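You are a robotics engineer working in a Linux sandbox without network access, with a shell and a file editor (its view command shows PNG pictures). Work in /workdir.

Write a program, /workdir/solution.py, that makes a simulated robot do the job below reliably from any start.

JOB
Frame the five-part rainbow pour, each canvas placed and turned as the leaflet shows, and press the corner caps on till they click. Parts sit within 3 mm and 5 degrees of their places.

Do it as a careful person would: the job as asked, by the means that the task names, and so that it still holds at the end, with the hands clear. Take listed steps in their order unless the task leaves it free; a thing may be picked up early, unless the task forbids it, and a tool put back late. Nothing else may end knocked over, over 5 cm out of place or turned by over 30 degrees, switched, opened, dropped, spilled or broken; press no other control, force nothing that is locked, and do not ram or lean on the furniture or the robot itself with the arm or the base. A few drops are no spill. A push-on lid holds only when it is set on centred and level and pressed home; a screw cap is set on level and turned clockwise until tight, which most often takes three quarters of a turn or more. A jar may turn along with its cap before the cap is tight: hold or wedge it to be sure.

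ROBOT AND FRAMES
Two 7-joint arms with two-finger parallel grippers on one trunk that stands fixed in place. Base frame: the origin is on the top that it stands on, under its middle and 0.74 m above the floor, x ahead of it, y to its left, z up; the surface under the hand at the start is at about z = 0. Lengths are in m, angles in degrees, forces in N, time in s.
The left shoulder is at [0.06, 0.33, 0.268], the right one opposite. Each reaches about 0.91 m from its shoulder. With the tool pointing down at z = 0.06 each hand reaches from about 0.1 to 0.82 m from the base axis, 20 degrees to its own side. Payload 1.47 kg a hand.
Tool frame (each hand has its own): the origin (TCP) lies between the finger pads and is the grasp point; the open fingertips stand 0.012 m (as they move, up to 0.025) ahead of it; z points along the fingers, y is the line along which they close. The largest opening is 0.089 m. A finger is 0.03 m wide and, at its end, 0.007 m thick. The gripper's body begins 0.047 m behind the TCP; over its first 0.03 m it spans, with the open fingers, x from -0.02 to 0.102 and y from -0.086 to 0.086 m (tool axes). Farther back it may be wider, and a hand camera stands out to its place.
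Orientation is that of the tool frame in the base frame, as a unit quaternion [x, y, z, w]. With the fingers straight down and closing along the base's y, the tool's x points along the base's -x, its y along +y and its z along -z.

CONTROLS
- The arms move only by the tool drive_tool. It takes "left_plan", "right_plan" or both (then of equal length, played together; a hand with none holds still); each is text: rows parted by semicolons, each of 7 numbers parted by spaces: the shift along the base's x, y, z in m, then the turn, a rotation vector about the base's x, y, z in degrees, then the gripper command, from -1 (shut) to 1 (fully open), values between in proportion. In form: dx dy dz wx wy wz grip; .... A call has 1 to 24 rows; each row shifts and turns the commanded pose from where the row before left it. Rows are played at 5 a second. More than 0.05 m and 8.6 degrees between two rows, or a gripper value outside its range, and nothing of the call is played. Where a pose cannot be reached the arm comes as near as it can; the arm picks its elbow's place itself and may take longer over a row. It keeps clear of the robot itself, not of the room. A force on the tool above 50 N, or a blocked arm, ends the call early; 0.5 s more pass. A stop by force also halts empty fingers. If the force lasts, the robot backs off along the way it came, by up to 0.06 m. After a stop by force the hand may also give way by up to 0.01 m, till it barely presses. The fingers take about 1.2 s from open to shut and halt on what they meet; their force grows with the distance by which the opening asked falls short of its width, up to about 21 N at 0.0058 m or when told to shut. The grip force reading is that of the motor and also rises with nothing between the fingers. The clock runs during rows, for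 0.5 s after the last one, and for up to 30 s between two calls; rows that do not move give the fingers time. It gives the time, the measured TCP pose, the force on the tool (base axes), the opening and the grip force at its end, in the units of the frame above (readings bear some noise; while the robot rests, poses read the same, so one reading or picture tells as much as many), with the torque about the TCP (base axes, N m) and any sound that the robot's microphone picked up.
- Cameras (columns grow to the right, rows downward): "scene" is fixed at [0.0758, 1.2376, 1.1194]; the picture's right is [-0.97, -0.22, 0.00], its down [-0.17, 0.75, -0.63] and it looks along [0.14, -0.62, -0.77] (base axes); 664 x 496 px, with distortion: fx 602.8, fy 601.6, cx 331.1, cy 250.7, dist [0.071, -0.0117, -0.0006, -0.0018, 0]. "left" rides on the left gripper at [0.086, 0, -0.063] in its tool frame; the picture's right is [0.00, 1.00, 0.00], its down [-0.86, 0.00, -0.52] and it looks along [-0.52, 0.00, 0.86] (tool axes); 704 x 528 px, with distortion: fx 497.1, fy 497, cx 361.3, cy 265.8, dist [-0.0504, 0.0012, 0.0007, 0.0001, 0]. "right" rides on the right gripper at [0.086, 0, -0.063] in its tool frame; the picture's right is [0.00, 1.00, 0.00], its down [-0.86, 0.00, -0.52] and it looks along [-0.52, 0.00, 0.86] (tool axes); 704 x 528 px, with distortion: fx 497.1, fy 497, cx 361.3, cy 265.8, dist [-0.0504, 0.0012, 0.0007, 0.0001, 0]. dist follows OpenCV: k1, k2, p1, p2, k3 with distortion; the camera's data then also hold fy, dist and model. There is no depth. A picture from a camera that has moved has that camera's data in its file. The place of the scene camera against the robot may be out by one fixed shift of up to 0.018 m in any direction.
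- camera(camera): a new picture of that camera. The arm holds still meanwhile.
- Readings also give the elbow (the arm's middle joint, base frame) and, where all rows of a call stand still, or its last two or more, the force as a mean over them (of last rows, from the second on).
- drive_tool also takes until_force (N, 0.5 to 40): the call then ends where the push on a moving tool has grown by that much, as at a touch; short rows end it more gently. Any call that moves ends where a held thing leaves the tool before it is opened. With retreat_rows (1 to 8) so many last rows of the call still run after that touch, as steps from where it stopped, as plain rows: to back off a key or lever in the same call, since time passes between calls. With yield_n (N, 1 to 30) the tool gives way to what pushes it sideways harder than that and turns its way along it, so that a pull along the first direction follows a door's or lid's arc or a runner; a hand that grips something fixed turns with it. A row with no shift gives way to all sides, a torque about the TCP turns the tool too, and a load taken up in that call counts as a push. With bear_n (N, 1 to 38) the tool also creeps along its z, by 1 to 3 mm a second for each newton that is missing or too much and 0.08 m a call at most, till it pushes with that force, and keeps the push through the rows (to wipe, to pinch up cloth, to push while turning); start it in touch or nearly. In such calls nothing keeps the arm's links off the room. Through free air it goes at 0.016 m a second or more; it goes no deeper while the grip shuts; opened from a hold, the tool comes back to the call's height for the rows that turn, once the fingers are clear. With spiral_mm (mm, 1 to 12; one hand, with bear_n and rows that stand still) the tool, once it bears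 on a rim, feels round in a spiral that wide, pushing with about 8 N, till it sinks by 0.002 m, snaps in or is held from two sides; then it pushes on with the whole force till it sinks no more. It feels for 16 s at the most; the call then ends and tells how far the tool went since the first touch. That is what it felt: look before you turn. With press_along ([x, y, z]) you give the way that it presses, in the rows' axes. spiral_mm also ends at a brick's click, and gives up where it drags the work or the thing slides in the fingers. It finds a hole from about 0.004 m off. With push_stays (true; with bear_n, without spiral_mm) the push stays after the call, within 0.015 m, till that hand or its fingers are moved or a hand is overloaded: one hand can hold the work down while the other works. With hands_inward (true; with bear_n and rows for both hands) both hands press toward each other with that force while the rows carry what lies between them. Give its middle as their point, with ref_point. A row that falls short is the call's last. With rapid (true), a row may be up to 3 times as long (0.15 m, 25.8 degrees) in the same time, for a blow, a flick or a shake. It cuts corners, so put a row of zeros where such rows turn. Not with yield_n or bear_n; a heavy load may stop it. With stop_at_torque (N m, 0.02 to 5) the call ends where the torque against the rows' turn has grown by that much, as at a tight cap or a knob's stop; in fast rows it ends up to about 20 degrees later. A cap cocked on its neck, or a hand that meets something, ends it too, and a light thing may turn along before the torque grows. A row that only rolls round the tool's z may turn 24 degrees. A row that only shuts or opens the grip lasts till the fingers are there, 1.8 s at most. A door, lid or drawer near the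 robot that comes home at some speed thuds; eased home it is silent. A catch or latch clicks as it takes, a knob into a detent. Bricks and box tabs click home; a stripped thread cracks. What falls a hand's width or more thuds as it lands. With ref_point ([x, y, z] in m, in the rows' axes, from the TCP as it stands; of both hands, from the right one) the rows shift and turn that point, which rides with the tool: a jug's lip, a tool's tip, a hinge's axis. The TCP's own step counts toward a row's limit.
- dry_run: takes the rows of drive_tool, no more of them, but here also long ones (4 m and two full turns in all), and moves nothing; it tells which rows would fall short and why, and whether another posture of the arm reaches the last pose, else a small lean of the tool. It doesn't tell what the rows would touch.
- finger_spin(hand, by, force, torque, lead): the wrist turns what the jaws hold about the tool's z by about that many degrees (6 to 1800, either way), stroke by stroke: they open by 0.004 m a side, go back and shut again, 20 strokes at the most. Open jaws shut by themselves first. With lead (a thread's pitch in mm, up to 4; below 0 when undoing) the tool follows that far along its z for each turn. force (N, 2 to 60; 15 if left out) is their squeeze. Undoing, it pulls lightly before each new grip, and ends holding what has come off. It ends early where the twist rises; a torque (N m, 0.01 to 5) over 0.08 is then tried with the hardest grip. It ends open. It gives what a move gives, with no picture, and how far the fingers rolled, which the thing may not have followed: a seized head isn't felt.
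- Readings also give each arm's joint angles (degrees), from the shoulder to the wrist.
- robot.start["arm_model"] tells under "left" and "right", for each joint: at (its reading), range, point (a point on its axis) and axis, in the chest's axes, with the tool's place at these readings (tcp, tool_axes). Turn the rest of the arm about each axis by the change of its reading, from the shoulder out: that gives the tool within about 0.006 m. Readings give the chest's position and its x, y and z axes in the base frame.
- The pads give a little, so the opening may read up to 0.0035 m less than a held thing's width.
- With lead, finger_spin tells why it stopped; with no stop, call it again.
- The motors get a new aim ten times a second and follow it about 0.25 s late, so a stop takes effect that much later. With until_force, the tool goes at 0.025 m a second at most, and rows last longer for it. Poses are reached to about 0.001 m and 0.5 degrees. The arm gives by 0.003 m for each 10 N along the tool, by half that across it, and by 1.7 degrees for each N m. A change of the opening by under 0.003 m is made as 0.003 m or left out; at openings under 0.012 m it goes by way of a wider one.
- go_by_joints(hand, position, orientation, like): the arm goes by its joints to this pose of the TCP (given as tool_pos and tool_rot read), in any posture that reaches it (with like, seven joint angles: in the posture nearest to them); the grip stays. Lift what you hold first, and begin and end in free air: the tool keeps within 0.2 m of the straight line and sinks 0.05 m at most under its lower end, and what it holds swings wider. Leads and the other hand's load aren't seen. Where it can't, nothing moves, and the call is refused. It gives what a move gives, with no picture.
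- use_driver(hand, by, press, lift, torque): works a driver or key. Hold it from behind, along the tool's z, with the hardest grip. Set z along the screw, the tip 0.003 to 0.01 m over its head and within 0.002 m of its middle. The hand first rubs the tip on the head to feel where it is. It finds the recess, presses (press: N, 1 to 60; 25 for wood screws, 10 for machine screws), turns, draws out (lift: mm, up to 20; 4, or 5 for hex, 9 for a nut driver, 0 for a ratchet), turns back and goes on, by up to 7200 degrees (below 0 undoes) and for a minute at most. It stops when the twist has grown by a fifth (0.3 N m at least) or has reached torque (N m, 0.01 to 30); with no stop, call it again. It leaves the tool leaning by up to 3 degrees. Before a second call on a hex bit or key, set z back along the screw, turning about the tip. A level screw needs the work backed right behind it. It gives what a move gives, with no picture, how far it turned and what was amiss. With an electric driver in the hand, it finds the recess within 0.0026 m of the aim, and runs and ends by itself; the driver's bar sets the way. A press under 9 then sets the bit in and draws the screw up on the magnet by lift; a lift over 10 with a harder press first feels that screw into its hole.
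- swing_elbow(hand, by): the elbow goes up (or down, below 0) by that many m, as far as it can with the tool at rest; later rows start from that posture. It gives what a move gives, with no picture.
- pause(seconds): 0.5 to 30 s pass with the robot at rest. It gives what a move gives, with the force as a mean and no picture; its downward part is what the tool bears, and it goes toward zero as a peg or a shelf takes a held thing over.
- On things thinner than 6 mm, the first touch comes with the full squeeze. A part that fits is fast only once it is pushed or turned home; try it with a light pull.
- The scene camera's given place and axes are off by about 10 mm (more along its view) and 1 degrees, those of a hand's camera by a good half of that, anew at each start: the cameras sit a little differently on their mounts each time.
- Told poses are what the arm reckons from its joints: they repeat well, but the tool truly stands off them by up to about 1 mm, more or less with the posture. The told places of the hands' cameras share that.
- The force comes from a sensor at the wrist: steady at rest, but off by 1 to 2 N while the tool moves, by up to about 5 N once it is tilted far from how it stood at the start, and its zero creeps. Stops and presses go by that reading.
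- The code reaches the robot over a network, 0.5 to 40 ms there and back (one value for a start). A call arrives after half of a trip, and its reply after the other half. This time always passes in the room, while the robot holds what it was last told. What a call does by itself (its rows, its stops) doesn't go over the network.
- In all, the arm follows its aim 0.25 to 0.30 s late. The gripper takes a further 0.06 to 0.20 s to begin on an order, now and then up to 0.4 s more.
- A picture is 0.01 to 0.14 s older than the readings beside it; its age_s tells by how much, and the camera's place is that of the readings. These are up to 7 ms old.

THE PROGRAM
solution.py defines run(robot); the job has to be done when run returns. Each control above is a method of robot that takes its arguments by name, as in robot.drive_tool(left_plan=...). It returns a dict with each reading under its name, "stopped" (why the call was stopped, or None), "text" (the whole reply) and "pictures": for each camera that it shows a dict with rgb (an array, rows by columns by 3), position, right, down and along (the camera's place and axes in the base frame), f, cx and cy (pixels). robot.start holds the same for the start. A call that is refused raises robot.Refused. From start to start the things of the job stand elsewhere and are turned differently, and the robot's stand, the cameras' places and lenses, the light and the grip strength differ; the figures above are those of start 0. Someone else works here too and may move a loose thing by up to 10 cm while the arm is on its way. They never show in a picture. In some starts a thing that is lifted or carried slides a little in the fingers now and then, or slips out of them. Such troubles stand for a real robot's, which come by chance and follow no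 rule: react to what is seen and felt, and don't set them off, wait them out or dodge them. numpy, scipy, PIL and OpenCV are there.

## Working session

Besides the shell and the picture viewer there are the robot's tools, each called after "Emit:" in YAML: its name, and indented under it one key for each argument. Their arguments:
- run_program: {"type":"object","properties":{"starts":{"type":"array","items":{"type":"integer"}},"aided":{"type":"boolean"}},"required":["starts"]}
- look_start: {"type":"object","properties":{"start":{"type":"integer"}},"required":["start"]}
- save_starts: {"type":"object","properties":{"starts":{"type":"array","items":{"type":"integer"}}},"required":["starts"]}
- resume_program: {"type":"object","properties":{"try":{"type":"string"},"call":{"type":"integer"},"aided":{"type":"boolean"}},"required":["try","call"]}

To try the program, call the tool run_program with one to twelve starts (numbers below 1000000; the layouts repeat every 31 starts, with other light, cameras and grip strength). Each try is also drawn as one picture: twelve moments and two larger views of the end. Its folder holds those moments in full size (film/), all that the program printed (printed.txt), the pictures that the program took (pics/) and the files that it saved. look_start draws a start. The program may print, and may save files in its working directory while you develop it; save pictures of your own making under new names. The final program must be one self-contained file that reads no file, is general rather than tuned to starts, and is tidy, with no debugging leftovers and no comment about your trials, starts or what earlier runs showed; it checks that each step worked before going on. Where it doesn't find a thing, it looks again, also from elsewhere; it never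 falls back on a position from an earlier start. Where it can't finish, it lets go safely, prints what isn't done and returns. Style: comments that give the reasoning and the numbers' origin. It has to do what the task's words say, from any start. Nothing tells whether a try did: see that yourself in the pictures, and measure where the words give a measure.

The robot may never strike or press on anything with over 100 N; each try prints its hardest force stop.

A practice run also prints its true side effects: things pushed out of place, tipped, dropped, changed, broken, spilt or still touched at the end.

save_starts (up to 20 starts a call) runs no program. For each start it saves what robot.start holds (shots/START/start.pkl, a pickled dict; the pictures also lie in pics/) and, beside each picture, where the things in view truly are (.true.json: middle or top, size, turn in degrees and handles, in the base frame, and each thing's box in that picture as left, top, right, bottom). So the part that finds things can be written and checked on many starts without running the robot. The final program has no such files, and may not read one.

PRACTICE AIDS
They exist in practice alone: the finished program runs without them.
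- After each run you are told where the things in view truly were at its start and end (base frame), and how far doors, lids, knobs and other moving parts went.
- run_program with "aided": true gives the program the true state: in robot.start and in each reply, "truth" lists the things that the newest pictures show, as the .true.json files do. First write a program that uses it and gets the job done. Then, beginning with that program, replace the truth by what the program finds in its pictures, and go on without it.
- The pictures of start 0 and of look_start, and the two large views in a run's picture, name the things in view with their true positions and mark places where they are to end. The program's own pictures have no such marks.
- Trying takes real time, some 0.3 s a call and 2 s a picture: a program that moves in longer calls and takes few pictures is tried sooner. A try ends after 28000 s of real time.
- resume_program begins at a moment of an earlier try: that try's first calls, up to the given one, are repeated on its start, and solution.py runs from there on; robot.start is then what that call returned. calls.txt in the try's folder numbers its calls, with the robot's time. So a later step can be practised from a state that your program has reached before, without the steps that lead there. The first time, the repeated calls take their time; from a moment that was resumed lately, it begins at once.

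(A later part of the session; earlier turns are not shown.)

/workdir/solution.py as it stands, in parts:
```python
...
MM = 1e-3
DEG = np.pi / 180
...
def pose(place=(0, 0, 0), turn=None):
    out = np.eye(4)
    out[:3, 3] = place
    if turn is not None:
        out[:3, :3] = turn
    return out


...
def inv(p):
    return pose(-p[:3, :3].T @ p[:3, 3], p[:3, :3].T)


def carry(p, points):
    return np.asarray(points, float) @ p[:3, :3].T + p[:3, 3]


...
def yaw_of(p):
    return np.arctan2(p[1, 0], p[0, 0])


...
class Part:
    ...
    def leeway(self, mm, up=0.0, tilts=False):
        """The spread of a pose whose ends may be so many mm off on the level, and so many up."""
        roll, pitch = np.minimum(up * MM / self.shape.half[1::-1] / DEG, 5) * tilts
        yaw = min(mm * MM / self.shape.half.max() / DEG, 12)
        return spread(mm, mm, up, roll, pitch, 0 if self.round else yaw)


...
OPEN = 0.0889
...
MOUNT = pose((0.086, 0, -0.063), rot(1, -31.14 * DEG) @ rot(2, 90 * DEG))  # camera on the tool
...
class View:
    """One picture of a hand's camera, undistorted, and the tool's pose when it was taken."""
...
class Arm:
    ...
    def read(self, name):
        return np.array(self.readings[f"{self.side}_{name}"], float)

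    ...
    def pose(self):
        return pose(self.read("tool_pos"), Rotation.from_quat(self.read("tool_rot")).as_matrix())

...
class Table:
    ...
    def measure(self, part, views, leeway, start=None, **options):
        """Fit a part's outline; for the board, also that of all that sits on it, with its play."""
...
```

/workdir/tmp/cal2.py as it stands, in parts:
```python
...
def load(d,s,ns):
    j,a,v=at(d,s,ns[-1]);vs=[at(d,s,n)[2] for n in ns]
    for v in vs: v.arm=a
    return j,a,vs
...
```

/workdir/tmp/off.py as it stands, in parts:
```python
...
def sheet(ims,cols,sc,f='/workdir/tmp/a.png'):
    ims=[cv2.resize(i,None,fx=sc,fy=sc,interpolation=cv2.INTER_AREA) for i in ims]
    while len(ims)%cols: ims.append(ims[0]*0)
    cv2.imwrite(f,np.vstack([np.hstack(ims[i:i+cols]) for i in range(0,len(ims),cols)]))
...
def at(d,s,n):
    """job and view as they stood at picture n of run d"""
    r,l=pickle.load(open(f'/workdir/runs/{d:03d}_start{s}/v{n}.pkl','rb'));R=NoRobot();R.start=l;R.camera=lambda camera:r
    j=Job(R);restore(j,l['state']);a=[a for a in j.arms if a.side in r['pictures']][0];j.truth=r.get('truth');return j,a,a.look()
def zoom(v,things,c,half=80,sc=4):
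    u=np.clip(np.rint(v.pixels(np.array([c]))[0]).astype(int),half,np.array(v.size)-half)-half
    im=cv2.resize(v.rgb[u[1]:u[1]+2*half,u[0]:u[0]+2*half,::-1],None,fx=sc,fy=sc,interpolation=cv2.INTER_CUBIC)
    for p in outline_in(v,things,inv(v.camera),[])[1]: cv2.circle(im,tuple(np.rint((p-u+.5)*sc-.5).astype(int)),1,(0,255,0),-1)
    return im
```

Emit:
run_program:
  starts: [104]
  aided: true

```text
start 104: the program ran to its end; ended at 742 s after 510 calls; force stops 0; side effects: none; picture: runs/068_start104/film.png
truly, at the start (base frame, m): frame backboard middle [0.235, 0.231, 0.02], turned -85.0 degrees; yellow mini canvas middle [0.348, 0.725, 0.008], turned -78.0 degrees; green mini canvas middle [0.406, -0.024, 0.008], turned -164.0 degrees; blue mini canvas middle [0.351, 0.609, 0.008], turned 108.0 degrees; purple mini canvas middle [0.543, 0.568, 0.008], turned -45.0 degrees; long frame rail middle [0.368, 0.242, 0.01], turned -89.0 degrees; short frame rail middle [0.163, 0.563, 0.01], turned -4.0 degrees; long frame rail middle [0.437, 0.309, 0.01], turned -86.0 degrees; short frame rail middle [0.286, -0.26, 0.01], turned -136.0 degrees; corner cap middle [0.08, 0.02, 0.008], turned 118.0 degrees; corner cap middle [0.498, -0.051, 0.008], turned 179.0 degrees; corner cap middle [0.474, 0.031, 0.008], turned 10.0 degrees; frame leaflet middle [0.614, 0.224, 0.133], turned -93.0 degrees; masking tape middle [0.67, -0.31, 0.013], turned -70.0 degrees
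truly, at the end (base frame, m): frame backboard middle [0.289, 0.24, 0.02], turned -84.0 degrees; red mini canvas middle [0.276, 0.375, 0.019], turned -84.0 degrees; yellow mini canvas middle [0.282, 0.308, 0.019], turned -84.0 degrees; green mini canvas middle [0.29, 0.24, 0.019], turned -84.0 degrees; blue mini canvas middle [0.296, 0.172, 0.019], turned -84.0 degrees; purple mini canvas middle [0.302, 0.105, 0.019], turned -84.0 degrees; long frame rail middle [0.214, 0.233, 0.021], turned -84.0 degrees; short frame rail middle [0.307, 0.055, 0.021], turned -174.0 degrees; long frame rail middle [0.364, 0.248, 0.021], turned -84.0 degrees; short frame rail middle [0.27, 0.426, 0.021], turned -174.0 degrees; corner cap middle [0.196, 0.418, 0.039], turned 123.0 degrees; corner cap middle [0.233, 0.048, 0.039], turned -95.0 degrees; corner cap middle [0.345, 0.433, 0.039], turned -9.0 degrees; corner cap middle [0.382, 0.063, 0.039], turned 174.0 degrees
Setback: the fingers did not close on the short rail
The frame is finished. cpu 78
```

```bash
cd /workdir && cp tmp/solution_067.py solution.py; cat runs/067_start104/pics/253_right.json | tr -d ' \n' | cut -c1-500; echo; grep -n '== \|wide' runs/068_start104/log.txt | sed -n 5,12p; cat > tmp/t25.py <<'E'
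import sys,json;__name__='x';exec(open('/workdir/tmp/t4.py').read())
def trace(*a): print(*a)
ims=[]
j,_,_=at(68,104,45);T=j.table;a=j.arms[1]
p=min([p for p in T.parts if p.kind=='long rail'],key=lambda p:p.pose[0,3]);print(p.pose[:3,3]/MM,yaw_of(p.pose)/DEG,T.board.pose[:3,3]/MM)
for n in (253,297,319):
    f=f'/workdir/runs/067_start104/pics/{n}_right';pic=json.load(open(f+'.json'));pic['rgb']=cv2.imread(f+'.png')[...,::-1]
    tool=pose(pic['position'],np.array([pic[k] for k in ('right','down','along')]).T)@inv(MOUNT)
    a.readings['right_tool_pos']=tool[:3,3];a.readings['right_tool_rot']=Rotation.from_matrix(tool[:3,:3]).as_quat();a.readings['right_grip_width']=OPEN
    v=View(pic,a);v.balls=v.balls+10
    r=T.measure(p,[v],p.leeway(2.5,.5));print(n,r.share,(r.pose-p.pose)[:3,3]/MM)
    ims.append(zoom(v,[(p.shape,r.pose)],carry(p.pose,np.array([(s*.16,0,.01) for s in(-1,1)]))[np.argmin(carry(p.pose,np.array([(s*.16,0,.01) for s in(-1,1)]))[:,1])],150,1.5))
sheet(ims,3,1)
E
python3 tmp/t25.py
```

```text
{"position":[0.3496,0.0794,0.1787],"right":[0.7514,0.6599,-0.0021],"down":[0.6341,-0.7212,0.279],"along":[0.1826,-0.211,-0.9603],"f":497.1,"cx":361.3,"cy":265.8,"fy":497.0,"dist":[-0.0504,0.0012,0.0007,0.0001,0],"model":"radial","age_s":0.113}

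52:   v32 == red canvas left 2.86 0.90
70:   v39 == slide right [ 10. -20.   0.] 0.00
76:   v41 == long rail left 0.09 0.00
95:   v46 == long rail right 3.74 1.50
121:   v54 == short rail left 0.29 0.00
140:   v58 == short rail left 2.98 1.35
147:   v63 == short rail left 3.86 2.55
177:   v73 == slide right [50. 30.  0.] 0.00Traceback (most recent call last):
  File "/workdir/tmp/t25.py", line 5, in <module>
    p=min([p for p in T.parts if p.kind=='long rail'],key=lambda p:p.pose[0,3]);print(p.pose[:3,3]/MM,yaw_of(p.pose)/DEG,T.board.pose[:3,3]/MM)
  File "/workdir/tmp/t25.py", line 5, in <lambda>
    p=min([p for p in T.parts if p.kind=='long rail'],key=lambda p:p.pose[0,3]);print(p.pose[:3,3]/MM,yaw_of(p.pose)/DEG,T.board.pose[:3,3]/MM)
                                                                   ~~~~~~^^^^^
TypeError: 'NoneType' object is not subscriptable
```

View /workdir/tmp/a.png

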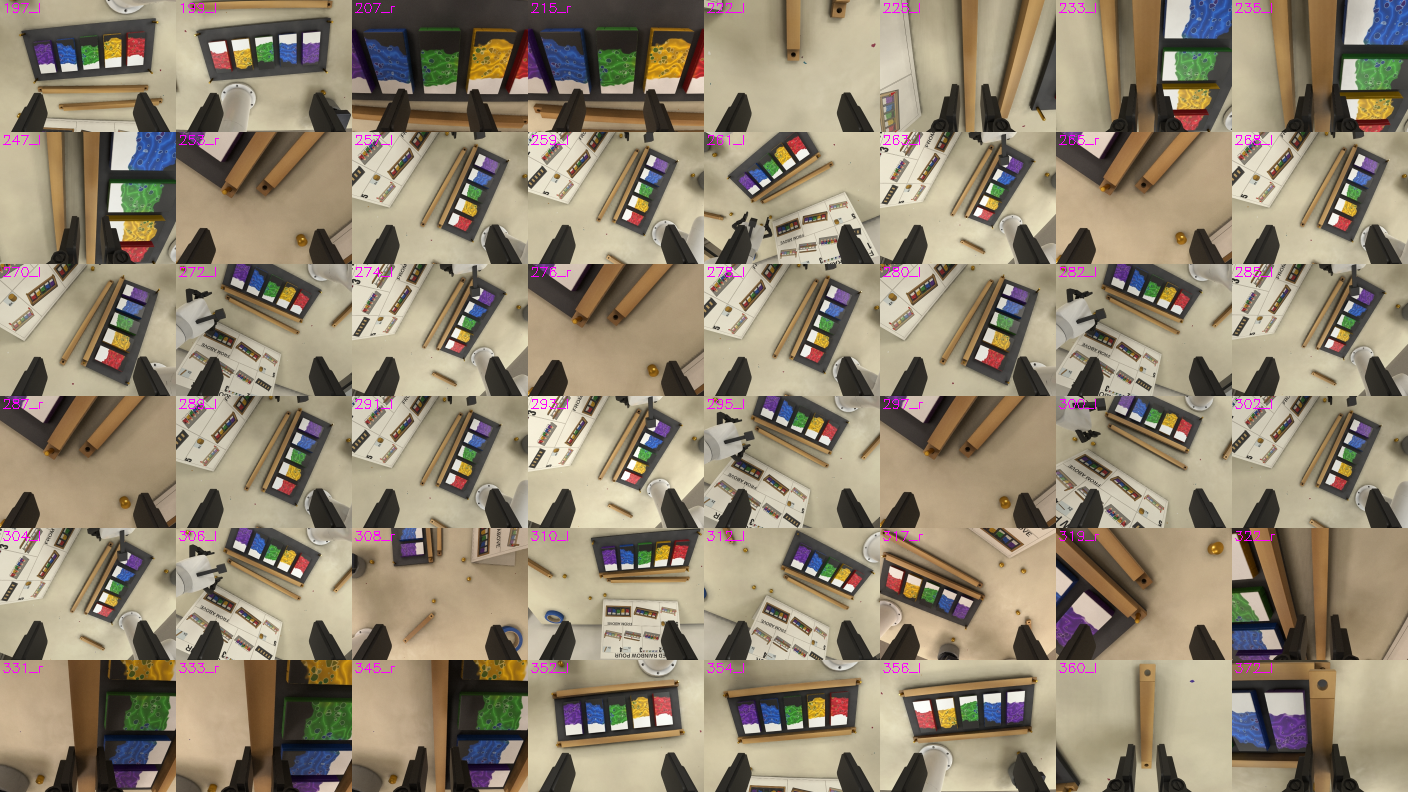

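```bash
cd /workdir && cmp solution.py tmp/solution_067.py && echo same && wc -l src/* && cat mk.sh
```

```text
same
    11 src/00_head.py
   217 src/10_geometry.py
   118 src/20_kit.py
   340 src/30_body.py
   361 src/40_sight.py
   231 src/50_arm.py
   387 src/60_table.py
   342 src/70_handling.py
   405 src/80_job.py
  2412 total
#!/bin/sh
# mk.sh            -> final solution.py (trace lines stripped); mk.sh tmp/x.py -> dev build
cd /workdir
if [ -n "$1" ]; then cat src/*.py tmp/dev_head.py "$@" > solution.py; else cat src/*.py | grep -v '^ *trace(' > solution.py; fi
python3 -m py_compile solution.py
```

```bash
cd /workdir && cat src/70_handling.py
```

```text
# ---------------------------------------------------------------- picking up and carrying

# How each kind is held: the width between the pads; the opening to come down and to let go with,
# which fits the 16 mm between a canvas and a rail; the opening to hold with; the height of the
# tips over the part's foot; the headings; the most lean; and places along the part with what each
# one costs. A rail that is held off its middle, or with a corner of the pads, is apt to swing.
# A canvas gives, and springs back slowly. It gets half the full squeeze; with less, the jaws hunt.
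Grip = collections.namedtuple("Grip", "width loose tight tips headings lean offsets")
GRIPS = {
    "canvas": Grip(0.040, 0.057, 0.036, 0.003, (90, -90), 36, {0: 0, 0.02: 0.5}),
    "long rail": Grip(0.018, 0.022, 0, 0.007, (0, 180), 12, {0: 0, 0.02: 1.5, 0.04: 8}),
    "short rail": Grip(0.018, 0.022, 0, 0.007, (0, 180), 24, {0: 0, 0.025: 0.4, 0.05: 1.2}),
    "cap": Grip(0.016, 0.026, 0, 0.003, range(0, 360, 30), 45, {0: 0}),
}
LIGHT_HOLD = 0.047  # holds a canvas with 2 N; squeezed any more, it clamps its block
# Close to the robot or the leaflet, or to get into a gap, the tool leans about the line along which
# it closes. Close to other parts, its tips stay higher. Both cost something.
LEANS = {0: 0, 12: 0.9, 24: 2.5, 30: 3.5, 36: 4.5, 45: 7}
SHALLOW = {0: 0, 5 * MM: 8, 7 * MM: 16}
# tool: its pose in the part's frame. shut: the tips bear on the part instead of holding it.
Grasp = collections.namedtuple("Grasp", "cost tool shut", defaults=[False])


def both_ways(costs):
    return [(sign * value, cost) for value, cost in costs.items()
            for sign in ((1, -1) if value else (1,))]


def on_corner(lean, opening):
    """A leaning tool's pose, from the low corner of its tips; without a lean, from their middle."""
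    return (pose(turn=rot(1, lean * DEG) @ FINGERS_DOWN)
            @ pose((0.015 * np.sign(lean), 0, -fingertip(opening))))


def grasps(part):
    """The ways to hold a part, the cheapest first."""
    grip, found = GRIPS[part.kind], []
    headings = range(0, 360, 90) if part.kind == "cap" and not part.round else grip.headings
    leans = {lean: cost * 36 / min(grip.lean, 36)
             for lean, cost in LEANS.items() if lean <= grip.lean}
    ways = list(itertools.product(headings, both_ways(grip.offsets), both_ways(leans)))
    if part.kind == "cap":  # one that is hemmed in is taken any way round, with any bit of the pads
        ways += [(heading, (offset, 3 if part.round or heading in headings else 7), (0, 0))
                 for heading in range(0, 360, 10) for offset in span(0.011, 5)]
    for (heading, (offset, a), (lean, b)), (shallow, c) in itertools.product(ways, SHALLOW.items()):
        corner = np.sign(lean) * 0.015 * (1 - abs(lean) / 45)  # from the middle of their touch
        found.append(Grasp(a + b + c, flat(0, 0, heading * DEG, grip.tips + shallow)
                           @ flat(offset + corner, 0) @ on_corner(lean, grip.width)))
    return sorted(found, key=first)


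def top_grasps(canvas):
    """Between its neighbours in the frame, the fingers only get at the top of a canvas."""
    return [Grasp(cost, raised(tool, 6 * MM)) for cost, tool, _ in grasps(canvas) if cost < 8]


def grip_on(part):
    grip = GRIPS[part.kind]
    return grip._replace(loose=0.025) if part.quarters else grip


def turning(part, sense):
    """Grasps for turning a tipped part about its x, and the pose to let it go in: on its edge, past
    its tipping point at 42 to 48 degrees, and turned as far as the fingers stay over the table.

    A rail is held by its top. A cap is held with one corner of the tips, which start out leaning
    the other way.
    """
    upright = on_corner(0, GRIPS[part.kind].width)
    if part.kind == "cap":
        turn, lean = 62 * DEG, pose(part.shape.centre, rot(0, -sense * 45 * DEG))
        ways = [Grasp(0, lean @ flat(0, -sense * 0.01, heading * DEG, -4.5 * MM) @ upright)
                for heading in (90, -90)]
    else:
        turn = 52 * DEG
        ways = [Grasp(cost, flat(offset, 0, heading * DEG, 0.012) @ upright) for heading in (0, 180)
                for offset, cost in both_ways({0: 0, 0.02: 3})]
    return ways, pose(part.shape.half[1] * np.sin(turn) * UP, rot(0, sense * turn))


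def presses(part):
    """The ways to set the shut tips on a part. Pushed on its rim, a cap cocks and jams; so flat
    tips cover its whole top, and leaning ones bear on its middle with their low edge."""
    ways = [(0.3 * abs(shift) / 0.005, 0, shift) for shift in span(0.005, 3)]
    ways += [(3 + cost, lean, 0) for lean, cost in both_ways(LEANS) if 0 < abs(lean) < 45]
    return sorted((Grasp(cost, flat(0, 0, heading, 2 * part.shape.half[2]) @ flat(shift, 0)
                         @ on_corner(lean, 0), True)
                   for cost, lean, shift in ways for heading in HEADINGS), key=first)


class Handling:
    """Takes parts from where they lie to where they are wanted."""

    def __init__(self, table):
        self.table, self.arms = table, table.arms
        self.costs = {}  # of strokes, kept while nothing moves
        self.latest, self.failed = None, []  # strokes as (arm, tool pose)
        self.dragged = []  # the places that drags began at

    def begin_step(self):
        self.costs, self.latest = {}, None

    def note_setback(self):
        """A stroke that failed costs more from now on, so that others get their turn. If there
        was none to be made, the postures that were shunned get another chance."""
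        if self.latest:
            self.failed.append(self.latest)
        else:
            for arm in self.arms:
                arm.refused.clear()

    def hand_gap(self, part, grasp, place):
        """How far the hand, as it comes down on a part at a place, keeps off all other parts."""
        tool, opening = place @ grasp.tool, 0 if grasp.shut else grip_on(part).loose
        points = [carry(p.pose, p.shape.skin) for p in self.table.known([part])
                  if norm(p.pose[:2, 3] - tool[:2, 3]) < p.shape.half.max() + 0.15]
        points, hand = carry(inv(tool), np.vstack(points + [UP])), LINK_BALLS[-1]
        gaps = [box_gap(points, c, half) for c, half, _ in fingers(opening).boxes]
        return min(np.min(gaps), (norm(points[:, None] - hand[:, :3]) - hand[:, 3]).min())

    def stroke(self, arm, part, grasp, place):
        """Posture and cost for an arm to hold a part so at a place; None if it cannot."""
        planner = arm.planner(grip_on(part).loose, part.shape, inv(grasp.tool), other_rests=AWAY)
        return planner.stroke(place @ grasp.tool)

    def cost(self, arm, part, grasp, place):
        tool = place @ grasp.tool
        key = (arm.side, part.kind, part.quarters, *np.round(tool, 3).ravel())
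        if key not in self.costs:
            among = part.pose if part in self.table.seated else place  # the frame moves as one
            fits = arm.distance(tool[:3, 3]) < 0.87 and self.hand_gap(part, grasp, among) > 1.5 * MM
            stroke = fits and self.stroke(arm, part, grasp, place)
            stretch = arm.distance(place[:3, 3]) - 0.5  # stretched, it is soft
            fails = sum(by is arm and np.all(norm(between(tried, tool)) < (0.015, 0.15))
                        for by, tried in self.failed)
            self.costs[key] = stroke[1] + 3 * max(stretch, 0) + fails ** 2 / 2 if stroke else np.inf
        return self.costs[key]

    def best_move(self, part, *stations, ways=None):
        """The cheapest (cost, arm, grasp, places) that serves one of each station's places."""
        best = (np.inf, None, None, None)
        for grasp, arm in itertools.product(ways or grasps(part), self.arms):
            cost, places = grasp.cost, []
            for station in stations:
                if cost >= best[0] - 0.3:
                    break
                costs = [self.cost(arm, part, grasp, place) for place in station]
                cost, places = cost + min(costs), places + [station[np.argmin(costs)]]
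            else:
                best = min(best, (cost, arm, grasp, places), key=first)
        return best

    def hover(self, arm, part, grasp, place):
        stroke = self.stroke(arm, part, grasp, place)
        if stroke is None:
            raise Setback(f"the {arm.side} arm cannot get at the {part.name}")
        self.latest = arm, place @ grasp.tool
        small = arm.part and part.kind == "cap"  # on the frame, it could roll into a gap
        arm.travel(stroke[0], over(place @ grasp.tool), self.table.over_board if small else None)

    def remeasure(self, part, view):
        """Measure a lying part anew; if it is not where it was, it counts as lost."""
        if not self.table.refit(part, view):
            self.table.lose(part)
            raise Setback(f"the {part.name} is no longer where it was")

    def close_on(self, arm, part, grasp, opening):
        goal = part.pose @ grasp.tool
        arm.drive(part.pose @ raised(grasp.tool, 0.025))  # a fallen part may lie aslant
        if arm.feel(goal, 6):
            self.table.lose(self.table.board if part in self.table.seated else part)
            raise Setback(f"the fingers met something on their way down to the {part.name}")
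        arm.grip(opening)

    def pick(self, arm, part, grasp):
        grip = grip_on(part)
        if part.kind == "long rail":  # from over its middle, the camera sees neither end
            ends = carry(part.pose, grid((-PIN_X, PIN_X), 0, 0.01))
            end = ends[np.argmin(np.abs(arm.distance(ends) - HANDY))]
            heading = yaw_of(part.pose @ grasp.tool)
            view = self.table.look_at(end + grid(span(0.012, 2), span(0.012, 2), 0), 0.17, [arm],
                                      heading + DEG * span(40, 5))
            if view:
                self.remeasure(part, view)
        if arm.opening > grip.loose:
            arm.grip(grip.loose)
        self.hover(arm, part, grasp, part.pose)
        arm.grip(grip.loose)
        self.remeasure(part, arm.look())
        if part.kind == "canvas" and self.table.in_frame(part):
            self.close_on(arm, part, grasp, LIGHT_HOLD)
            arm.drive(raised(arm.aim, 0.02), step=0.003)
            part.pose = raised(part.pose, 0.02)
            arm.grip(grip.tight)
        else:
            self.close_on(arm, part, grasp, grip.tight)
        if not arm.holds or abs(arm.width - grip.width) > 4.5 * MM:
            self.table.lose(part)
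            raise Setback(f"the fingers did not close on the {part.name}")
        # The jaws centre the part and turn it square; along them it stays where it lay.
        shift, turn = between(inv(grasp.tool), inv(arm.pose) @ part.pose)
        arm.part, arm.hold = part, inv(grasp.tool)
        arm.hold = pose(arm.hold[:3, 3] + shift * (1, 0, 1), rot(1, turn[1]) @ arm.hold[:3, :3])
        self.table.lose(part)
        arm.withdraw()

    def free_place(self, part, holders):
        """The nearest free place where each (arm, grasps) holds the part with ease and room."""
        near = (part.last_seen if part.pose is None else part.pose)[:3, 3]
        spots = grid(np.arange(0.15, 0.7, 0.025), span(0.7, 57), 0)
        reach = np.array([arm.distance(spots) for arm, _ in holders])
        spots = spots[np.argsort(0.15 * norm(spots - near) + np.abs(reach - HANDY).max(0))]
        places = (flat(x, y, yaw) for x, y, _ in spots for yaw in np.arange(8) * 45 * DEG)
        best = np.inf, None
        for count, place in enumerate(p for p in places if self.table.has_room(part, p)):
            cost = sum(min(120 * max(0.045 - self.hand_gap(part, grasp, place), 0)
                           + self.cost(arm, part, grasp, place) for grasp in ways)
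                       for arm, ways in holders)
            best = min(best, (cost, place), key=first)
            if best[0] < 0.02 * count or count > 1500:  # the longer it takes, the less choosy
                break
        if best[1] is None:
            raise Setback(f"there is no free place for the {part.name}")
        return best[1]

    def lay_down(self, arm, place, aside=0.0):
        part = arm.part
        self.hover(arm, part, Grasp(0, inv(arm.hold)), place)
        self.check_hold(arm, arm.look())
        arm.drive(raised(place, 0.02) @ inv(arm.hold))
        arm.feel(raised(place, -1.5 * MM) @ inv(arm.hold), 3)
        self.let_go(arm, level(arm.pose @ arm.hold), aside)

    def let_go(self, arm, place, aside=0.0):
        """Open and withdraw. From a part on its edge, the fingers go off the way its top falls."""
        part, arm.part = arm.part, None
        self.table.put(part, place)
        arm.grip(grip_on(part).loose)
        if aside:
            way = 0.3 * UP - unit(arm.aim[:3, 2] * (1, 1, 0))
            arm.drive(pose(aside * way) @ arm.aim, step=0.003)
        arm.withdraw()

    def turn_up(self, part):
        """Tip a fallen part by a quarter turn toward upright. Then it has to be examined anew."""
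        places = [part.pose @ flat(0, 0, heading) for heading in (HEADINGS if part.round else [0])]
        offers = []
        for sense in {2: (-1, 1), 3: (1,)}.get(part.quarters, (-1,)):
            ways, on_edge = turning(part, sense)
            offers.append((*self.best_move(part, places, ways=ways), on_edge))
        _, arm, grasp, places, on_edge = min(offers, key=first)
        if arm is None:  # too hemmed in for that
            return self.shift(part, [way for way in ways if way.cost == 0])
        part.pose = places[0]
        place = self.free_place(part, [(arm, [Grasp(0, on_edge @ grasp.tool)])])
        trace("== turn", part.name, part.quarters, arm.side, place[:2, 3])
        self.pick(arm, part, grasp)
        self.lay_down(arm, place @ on_edge, aside=0 if part.kind == "cap" else 0.02)
        return self.table.lose(part)

    def shift(self, part, ways, taker=None):
        """Lay a part down in the open, where it can be taken anew in one of these ways."""
        on_block = part.kind == "canvas" and self.table.in_frame(part)
        _, arm, grasp, _ = self.best_move(part, [part.pose], ways=on_block and top_grasps(part))
        if arm is None and on_block and part.pose[2, 3] < BOARD_TOP + 2.5 * MM:  # it can't slide
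            raise Setback(f"no arm gets the {part.name} off its block")
        if arm is None:
            return self.drag(part)
        place = self.free_place(part, [(arm, [grasp]), (taker or arm, ways)])
        trace("== relay", part.name, arm.side, (taker or arm).side, place[:2, 3], grasp.cost)
        self.pick(arm, part, grasp)
        return self.lay_down(arm, place)

    def drag(self, part):
        """Draw a part that no grasp gets at away from its neighbours, the shut tips on its top."""
        offsets = grid(span(0.003, 3), span(0.003, 3), 0)
        ways = [Grasp(cost + 2000 * norm(offset), pose(offset) @ tool, True)
                for cost, tool, _ in presses(part) for offset in offsets]
        shifts = self.table.ways_out(part)
        vain = sum(norm((place - part.pose)[:3, 3]) < 4 * MM for place in self.dragged)
        for shift in shifts[vain:] + shifts[:vain]:  # where it has stayed put, the next way's turn
            _, arm, way, _ = self.best_move(part, [part.pose], [pose(shift) @ part.pose],
                                            ways=sorted(ways, key=first))
            if arm:
                break
        else:
            self.table.lose(part)  # a new look may show it otherwise
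            raise Setback(f"no arm gets at the {part.name}")
        trace("== drag", part.name, arm.side, shift / MM, way.cost)
        arm.grip(0)
        self.hover(arm, part, way, part.pose)
        goal = part.pose @ way.tool
        self.dragged.append(part.pose)
        self.table.lose(part)
        arm.drive(raised(goal, 0.012))
        if arm.feel(raised(goal, -4 * MM), 3):
            arm.play([pose(shift) @ arm.aim], 0.004, bear_n=5, press_along=[0, 0, -1])
            arm.aim = arm.pose
        arm.withdraw()

    def check_hold(self, arm, view):
        """Measure how the part sits in the fingers, and tell whether it is seen there at all.

        It can only slide and swing between the pads, and most likely it has done neither. They
        hold it square and centred; where it does not look so, it is the camera that is off.
        """
        pads, part = pose((0, 0, 0.018)), arm.part
        shape = canvas_shape(arm.width) if part.kind == "canvas" else part.shape
        things = [(shape, inv(pads) @ arm.hold)]
        measure = functools.partial(fit, [view], things,
                                    mount_leeway=spread(0.6, yaw=0.35 * (part.kind != "cap")))
        result = measure(view.tool @ pads, spread(0.7, 0, 0.5, 0.1, 0.25, 0.08))
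        trace("hold", result.share, np.concatenate(between(pads, inv(view.tool) @ result.pose)) / spread(1, 1, 1, 1, 1, 1))
        if result.share < 0.85:
            slid = max((measure(view.tool @ raised(pads, down * MM), spread(3, 0, 2, 0.1, 4, 0.08))
                        for down in (-4, 0, 4, 8, 12)), key=lambda other: other.share)
            trace("slid", slid.share, np.concatenate(between(pads, inv(view.tool) @ slid.pose)) / spread(1, 1, 1, 1, 1, 1))
            if slid.share > result.share + 0.15:
                result = slid
        if result.share < SURE[part.kind] - 0.08:  # the fingers shade some of its edges
            return False
        arm.hold, arm.mount = inv(view.tool) @ result.pose @ things[0][1], arm.mount @ result.mount
        return True

    def check_board(self, view):
        """Measure the board with all that sits on it, and then alone: the parts have some play."""
        table, board = self.table, self.table.board
        result = table.measure(board, [view], spread(2, 2, 0.5, yaw=0.4), level(board.pose))
        trace("board", result.share, np.concatenate(between(board.pose, result.pose))[[0, 1, 2, 5]] / (MM, MM, MM, DEG))
        if result.share < 0.6:  # it may have been pushed
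            pushed = table.measure(board, [view], spread(7, 7, 0.5, yaw=2), level(board.pose))
            trace("pushed", pushed.share)
            result = pushed if pushed.share > 0.72 else result
        if result.share < 0.45:
            table.lose(board)
            raise Setback("the board is no longer where it was")
        alone = fit([view], [(board.shape, ALONE)], result.pose, spread(0.8, 0.8, 0.3, yaw=0.15),
                    table.hiders([view], [board]))
        trace("alone", alone.share, np.concatenate(between(result.pose, alone.pose))[[0, 1, 2, 5]] / (MM, MM, MM, DEG), alone.pose[:3, 3] / MM, yaw_of(alone.pose) / DEG)
        table.put(board, alone.pose if alone.share > 0.6 else result.pose)
```

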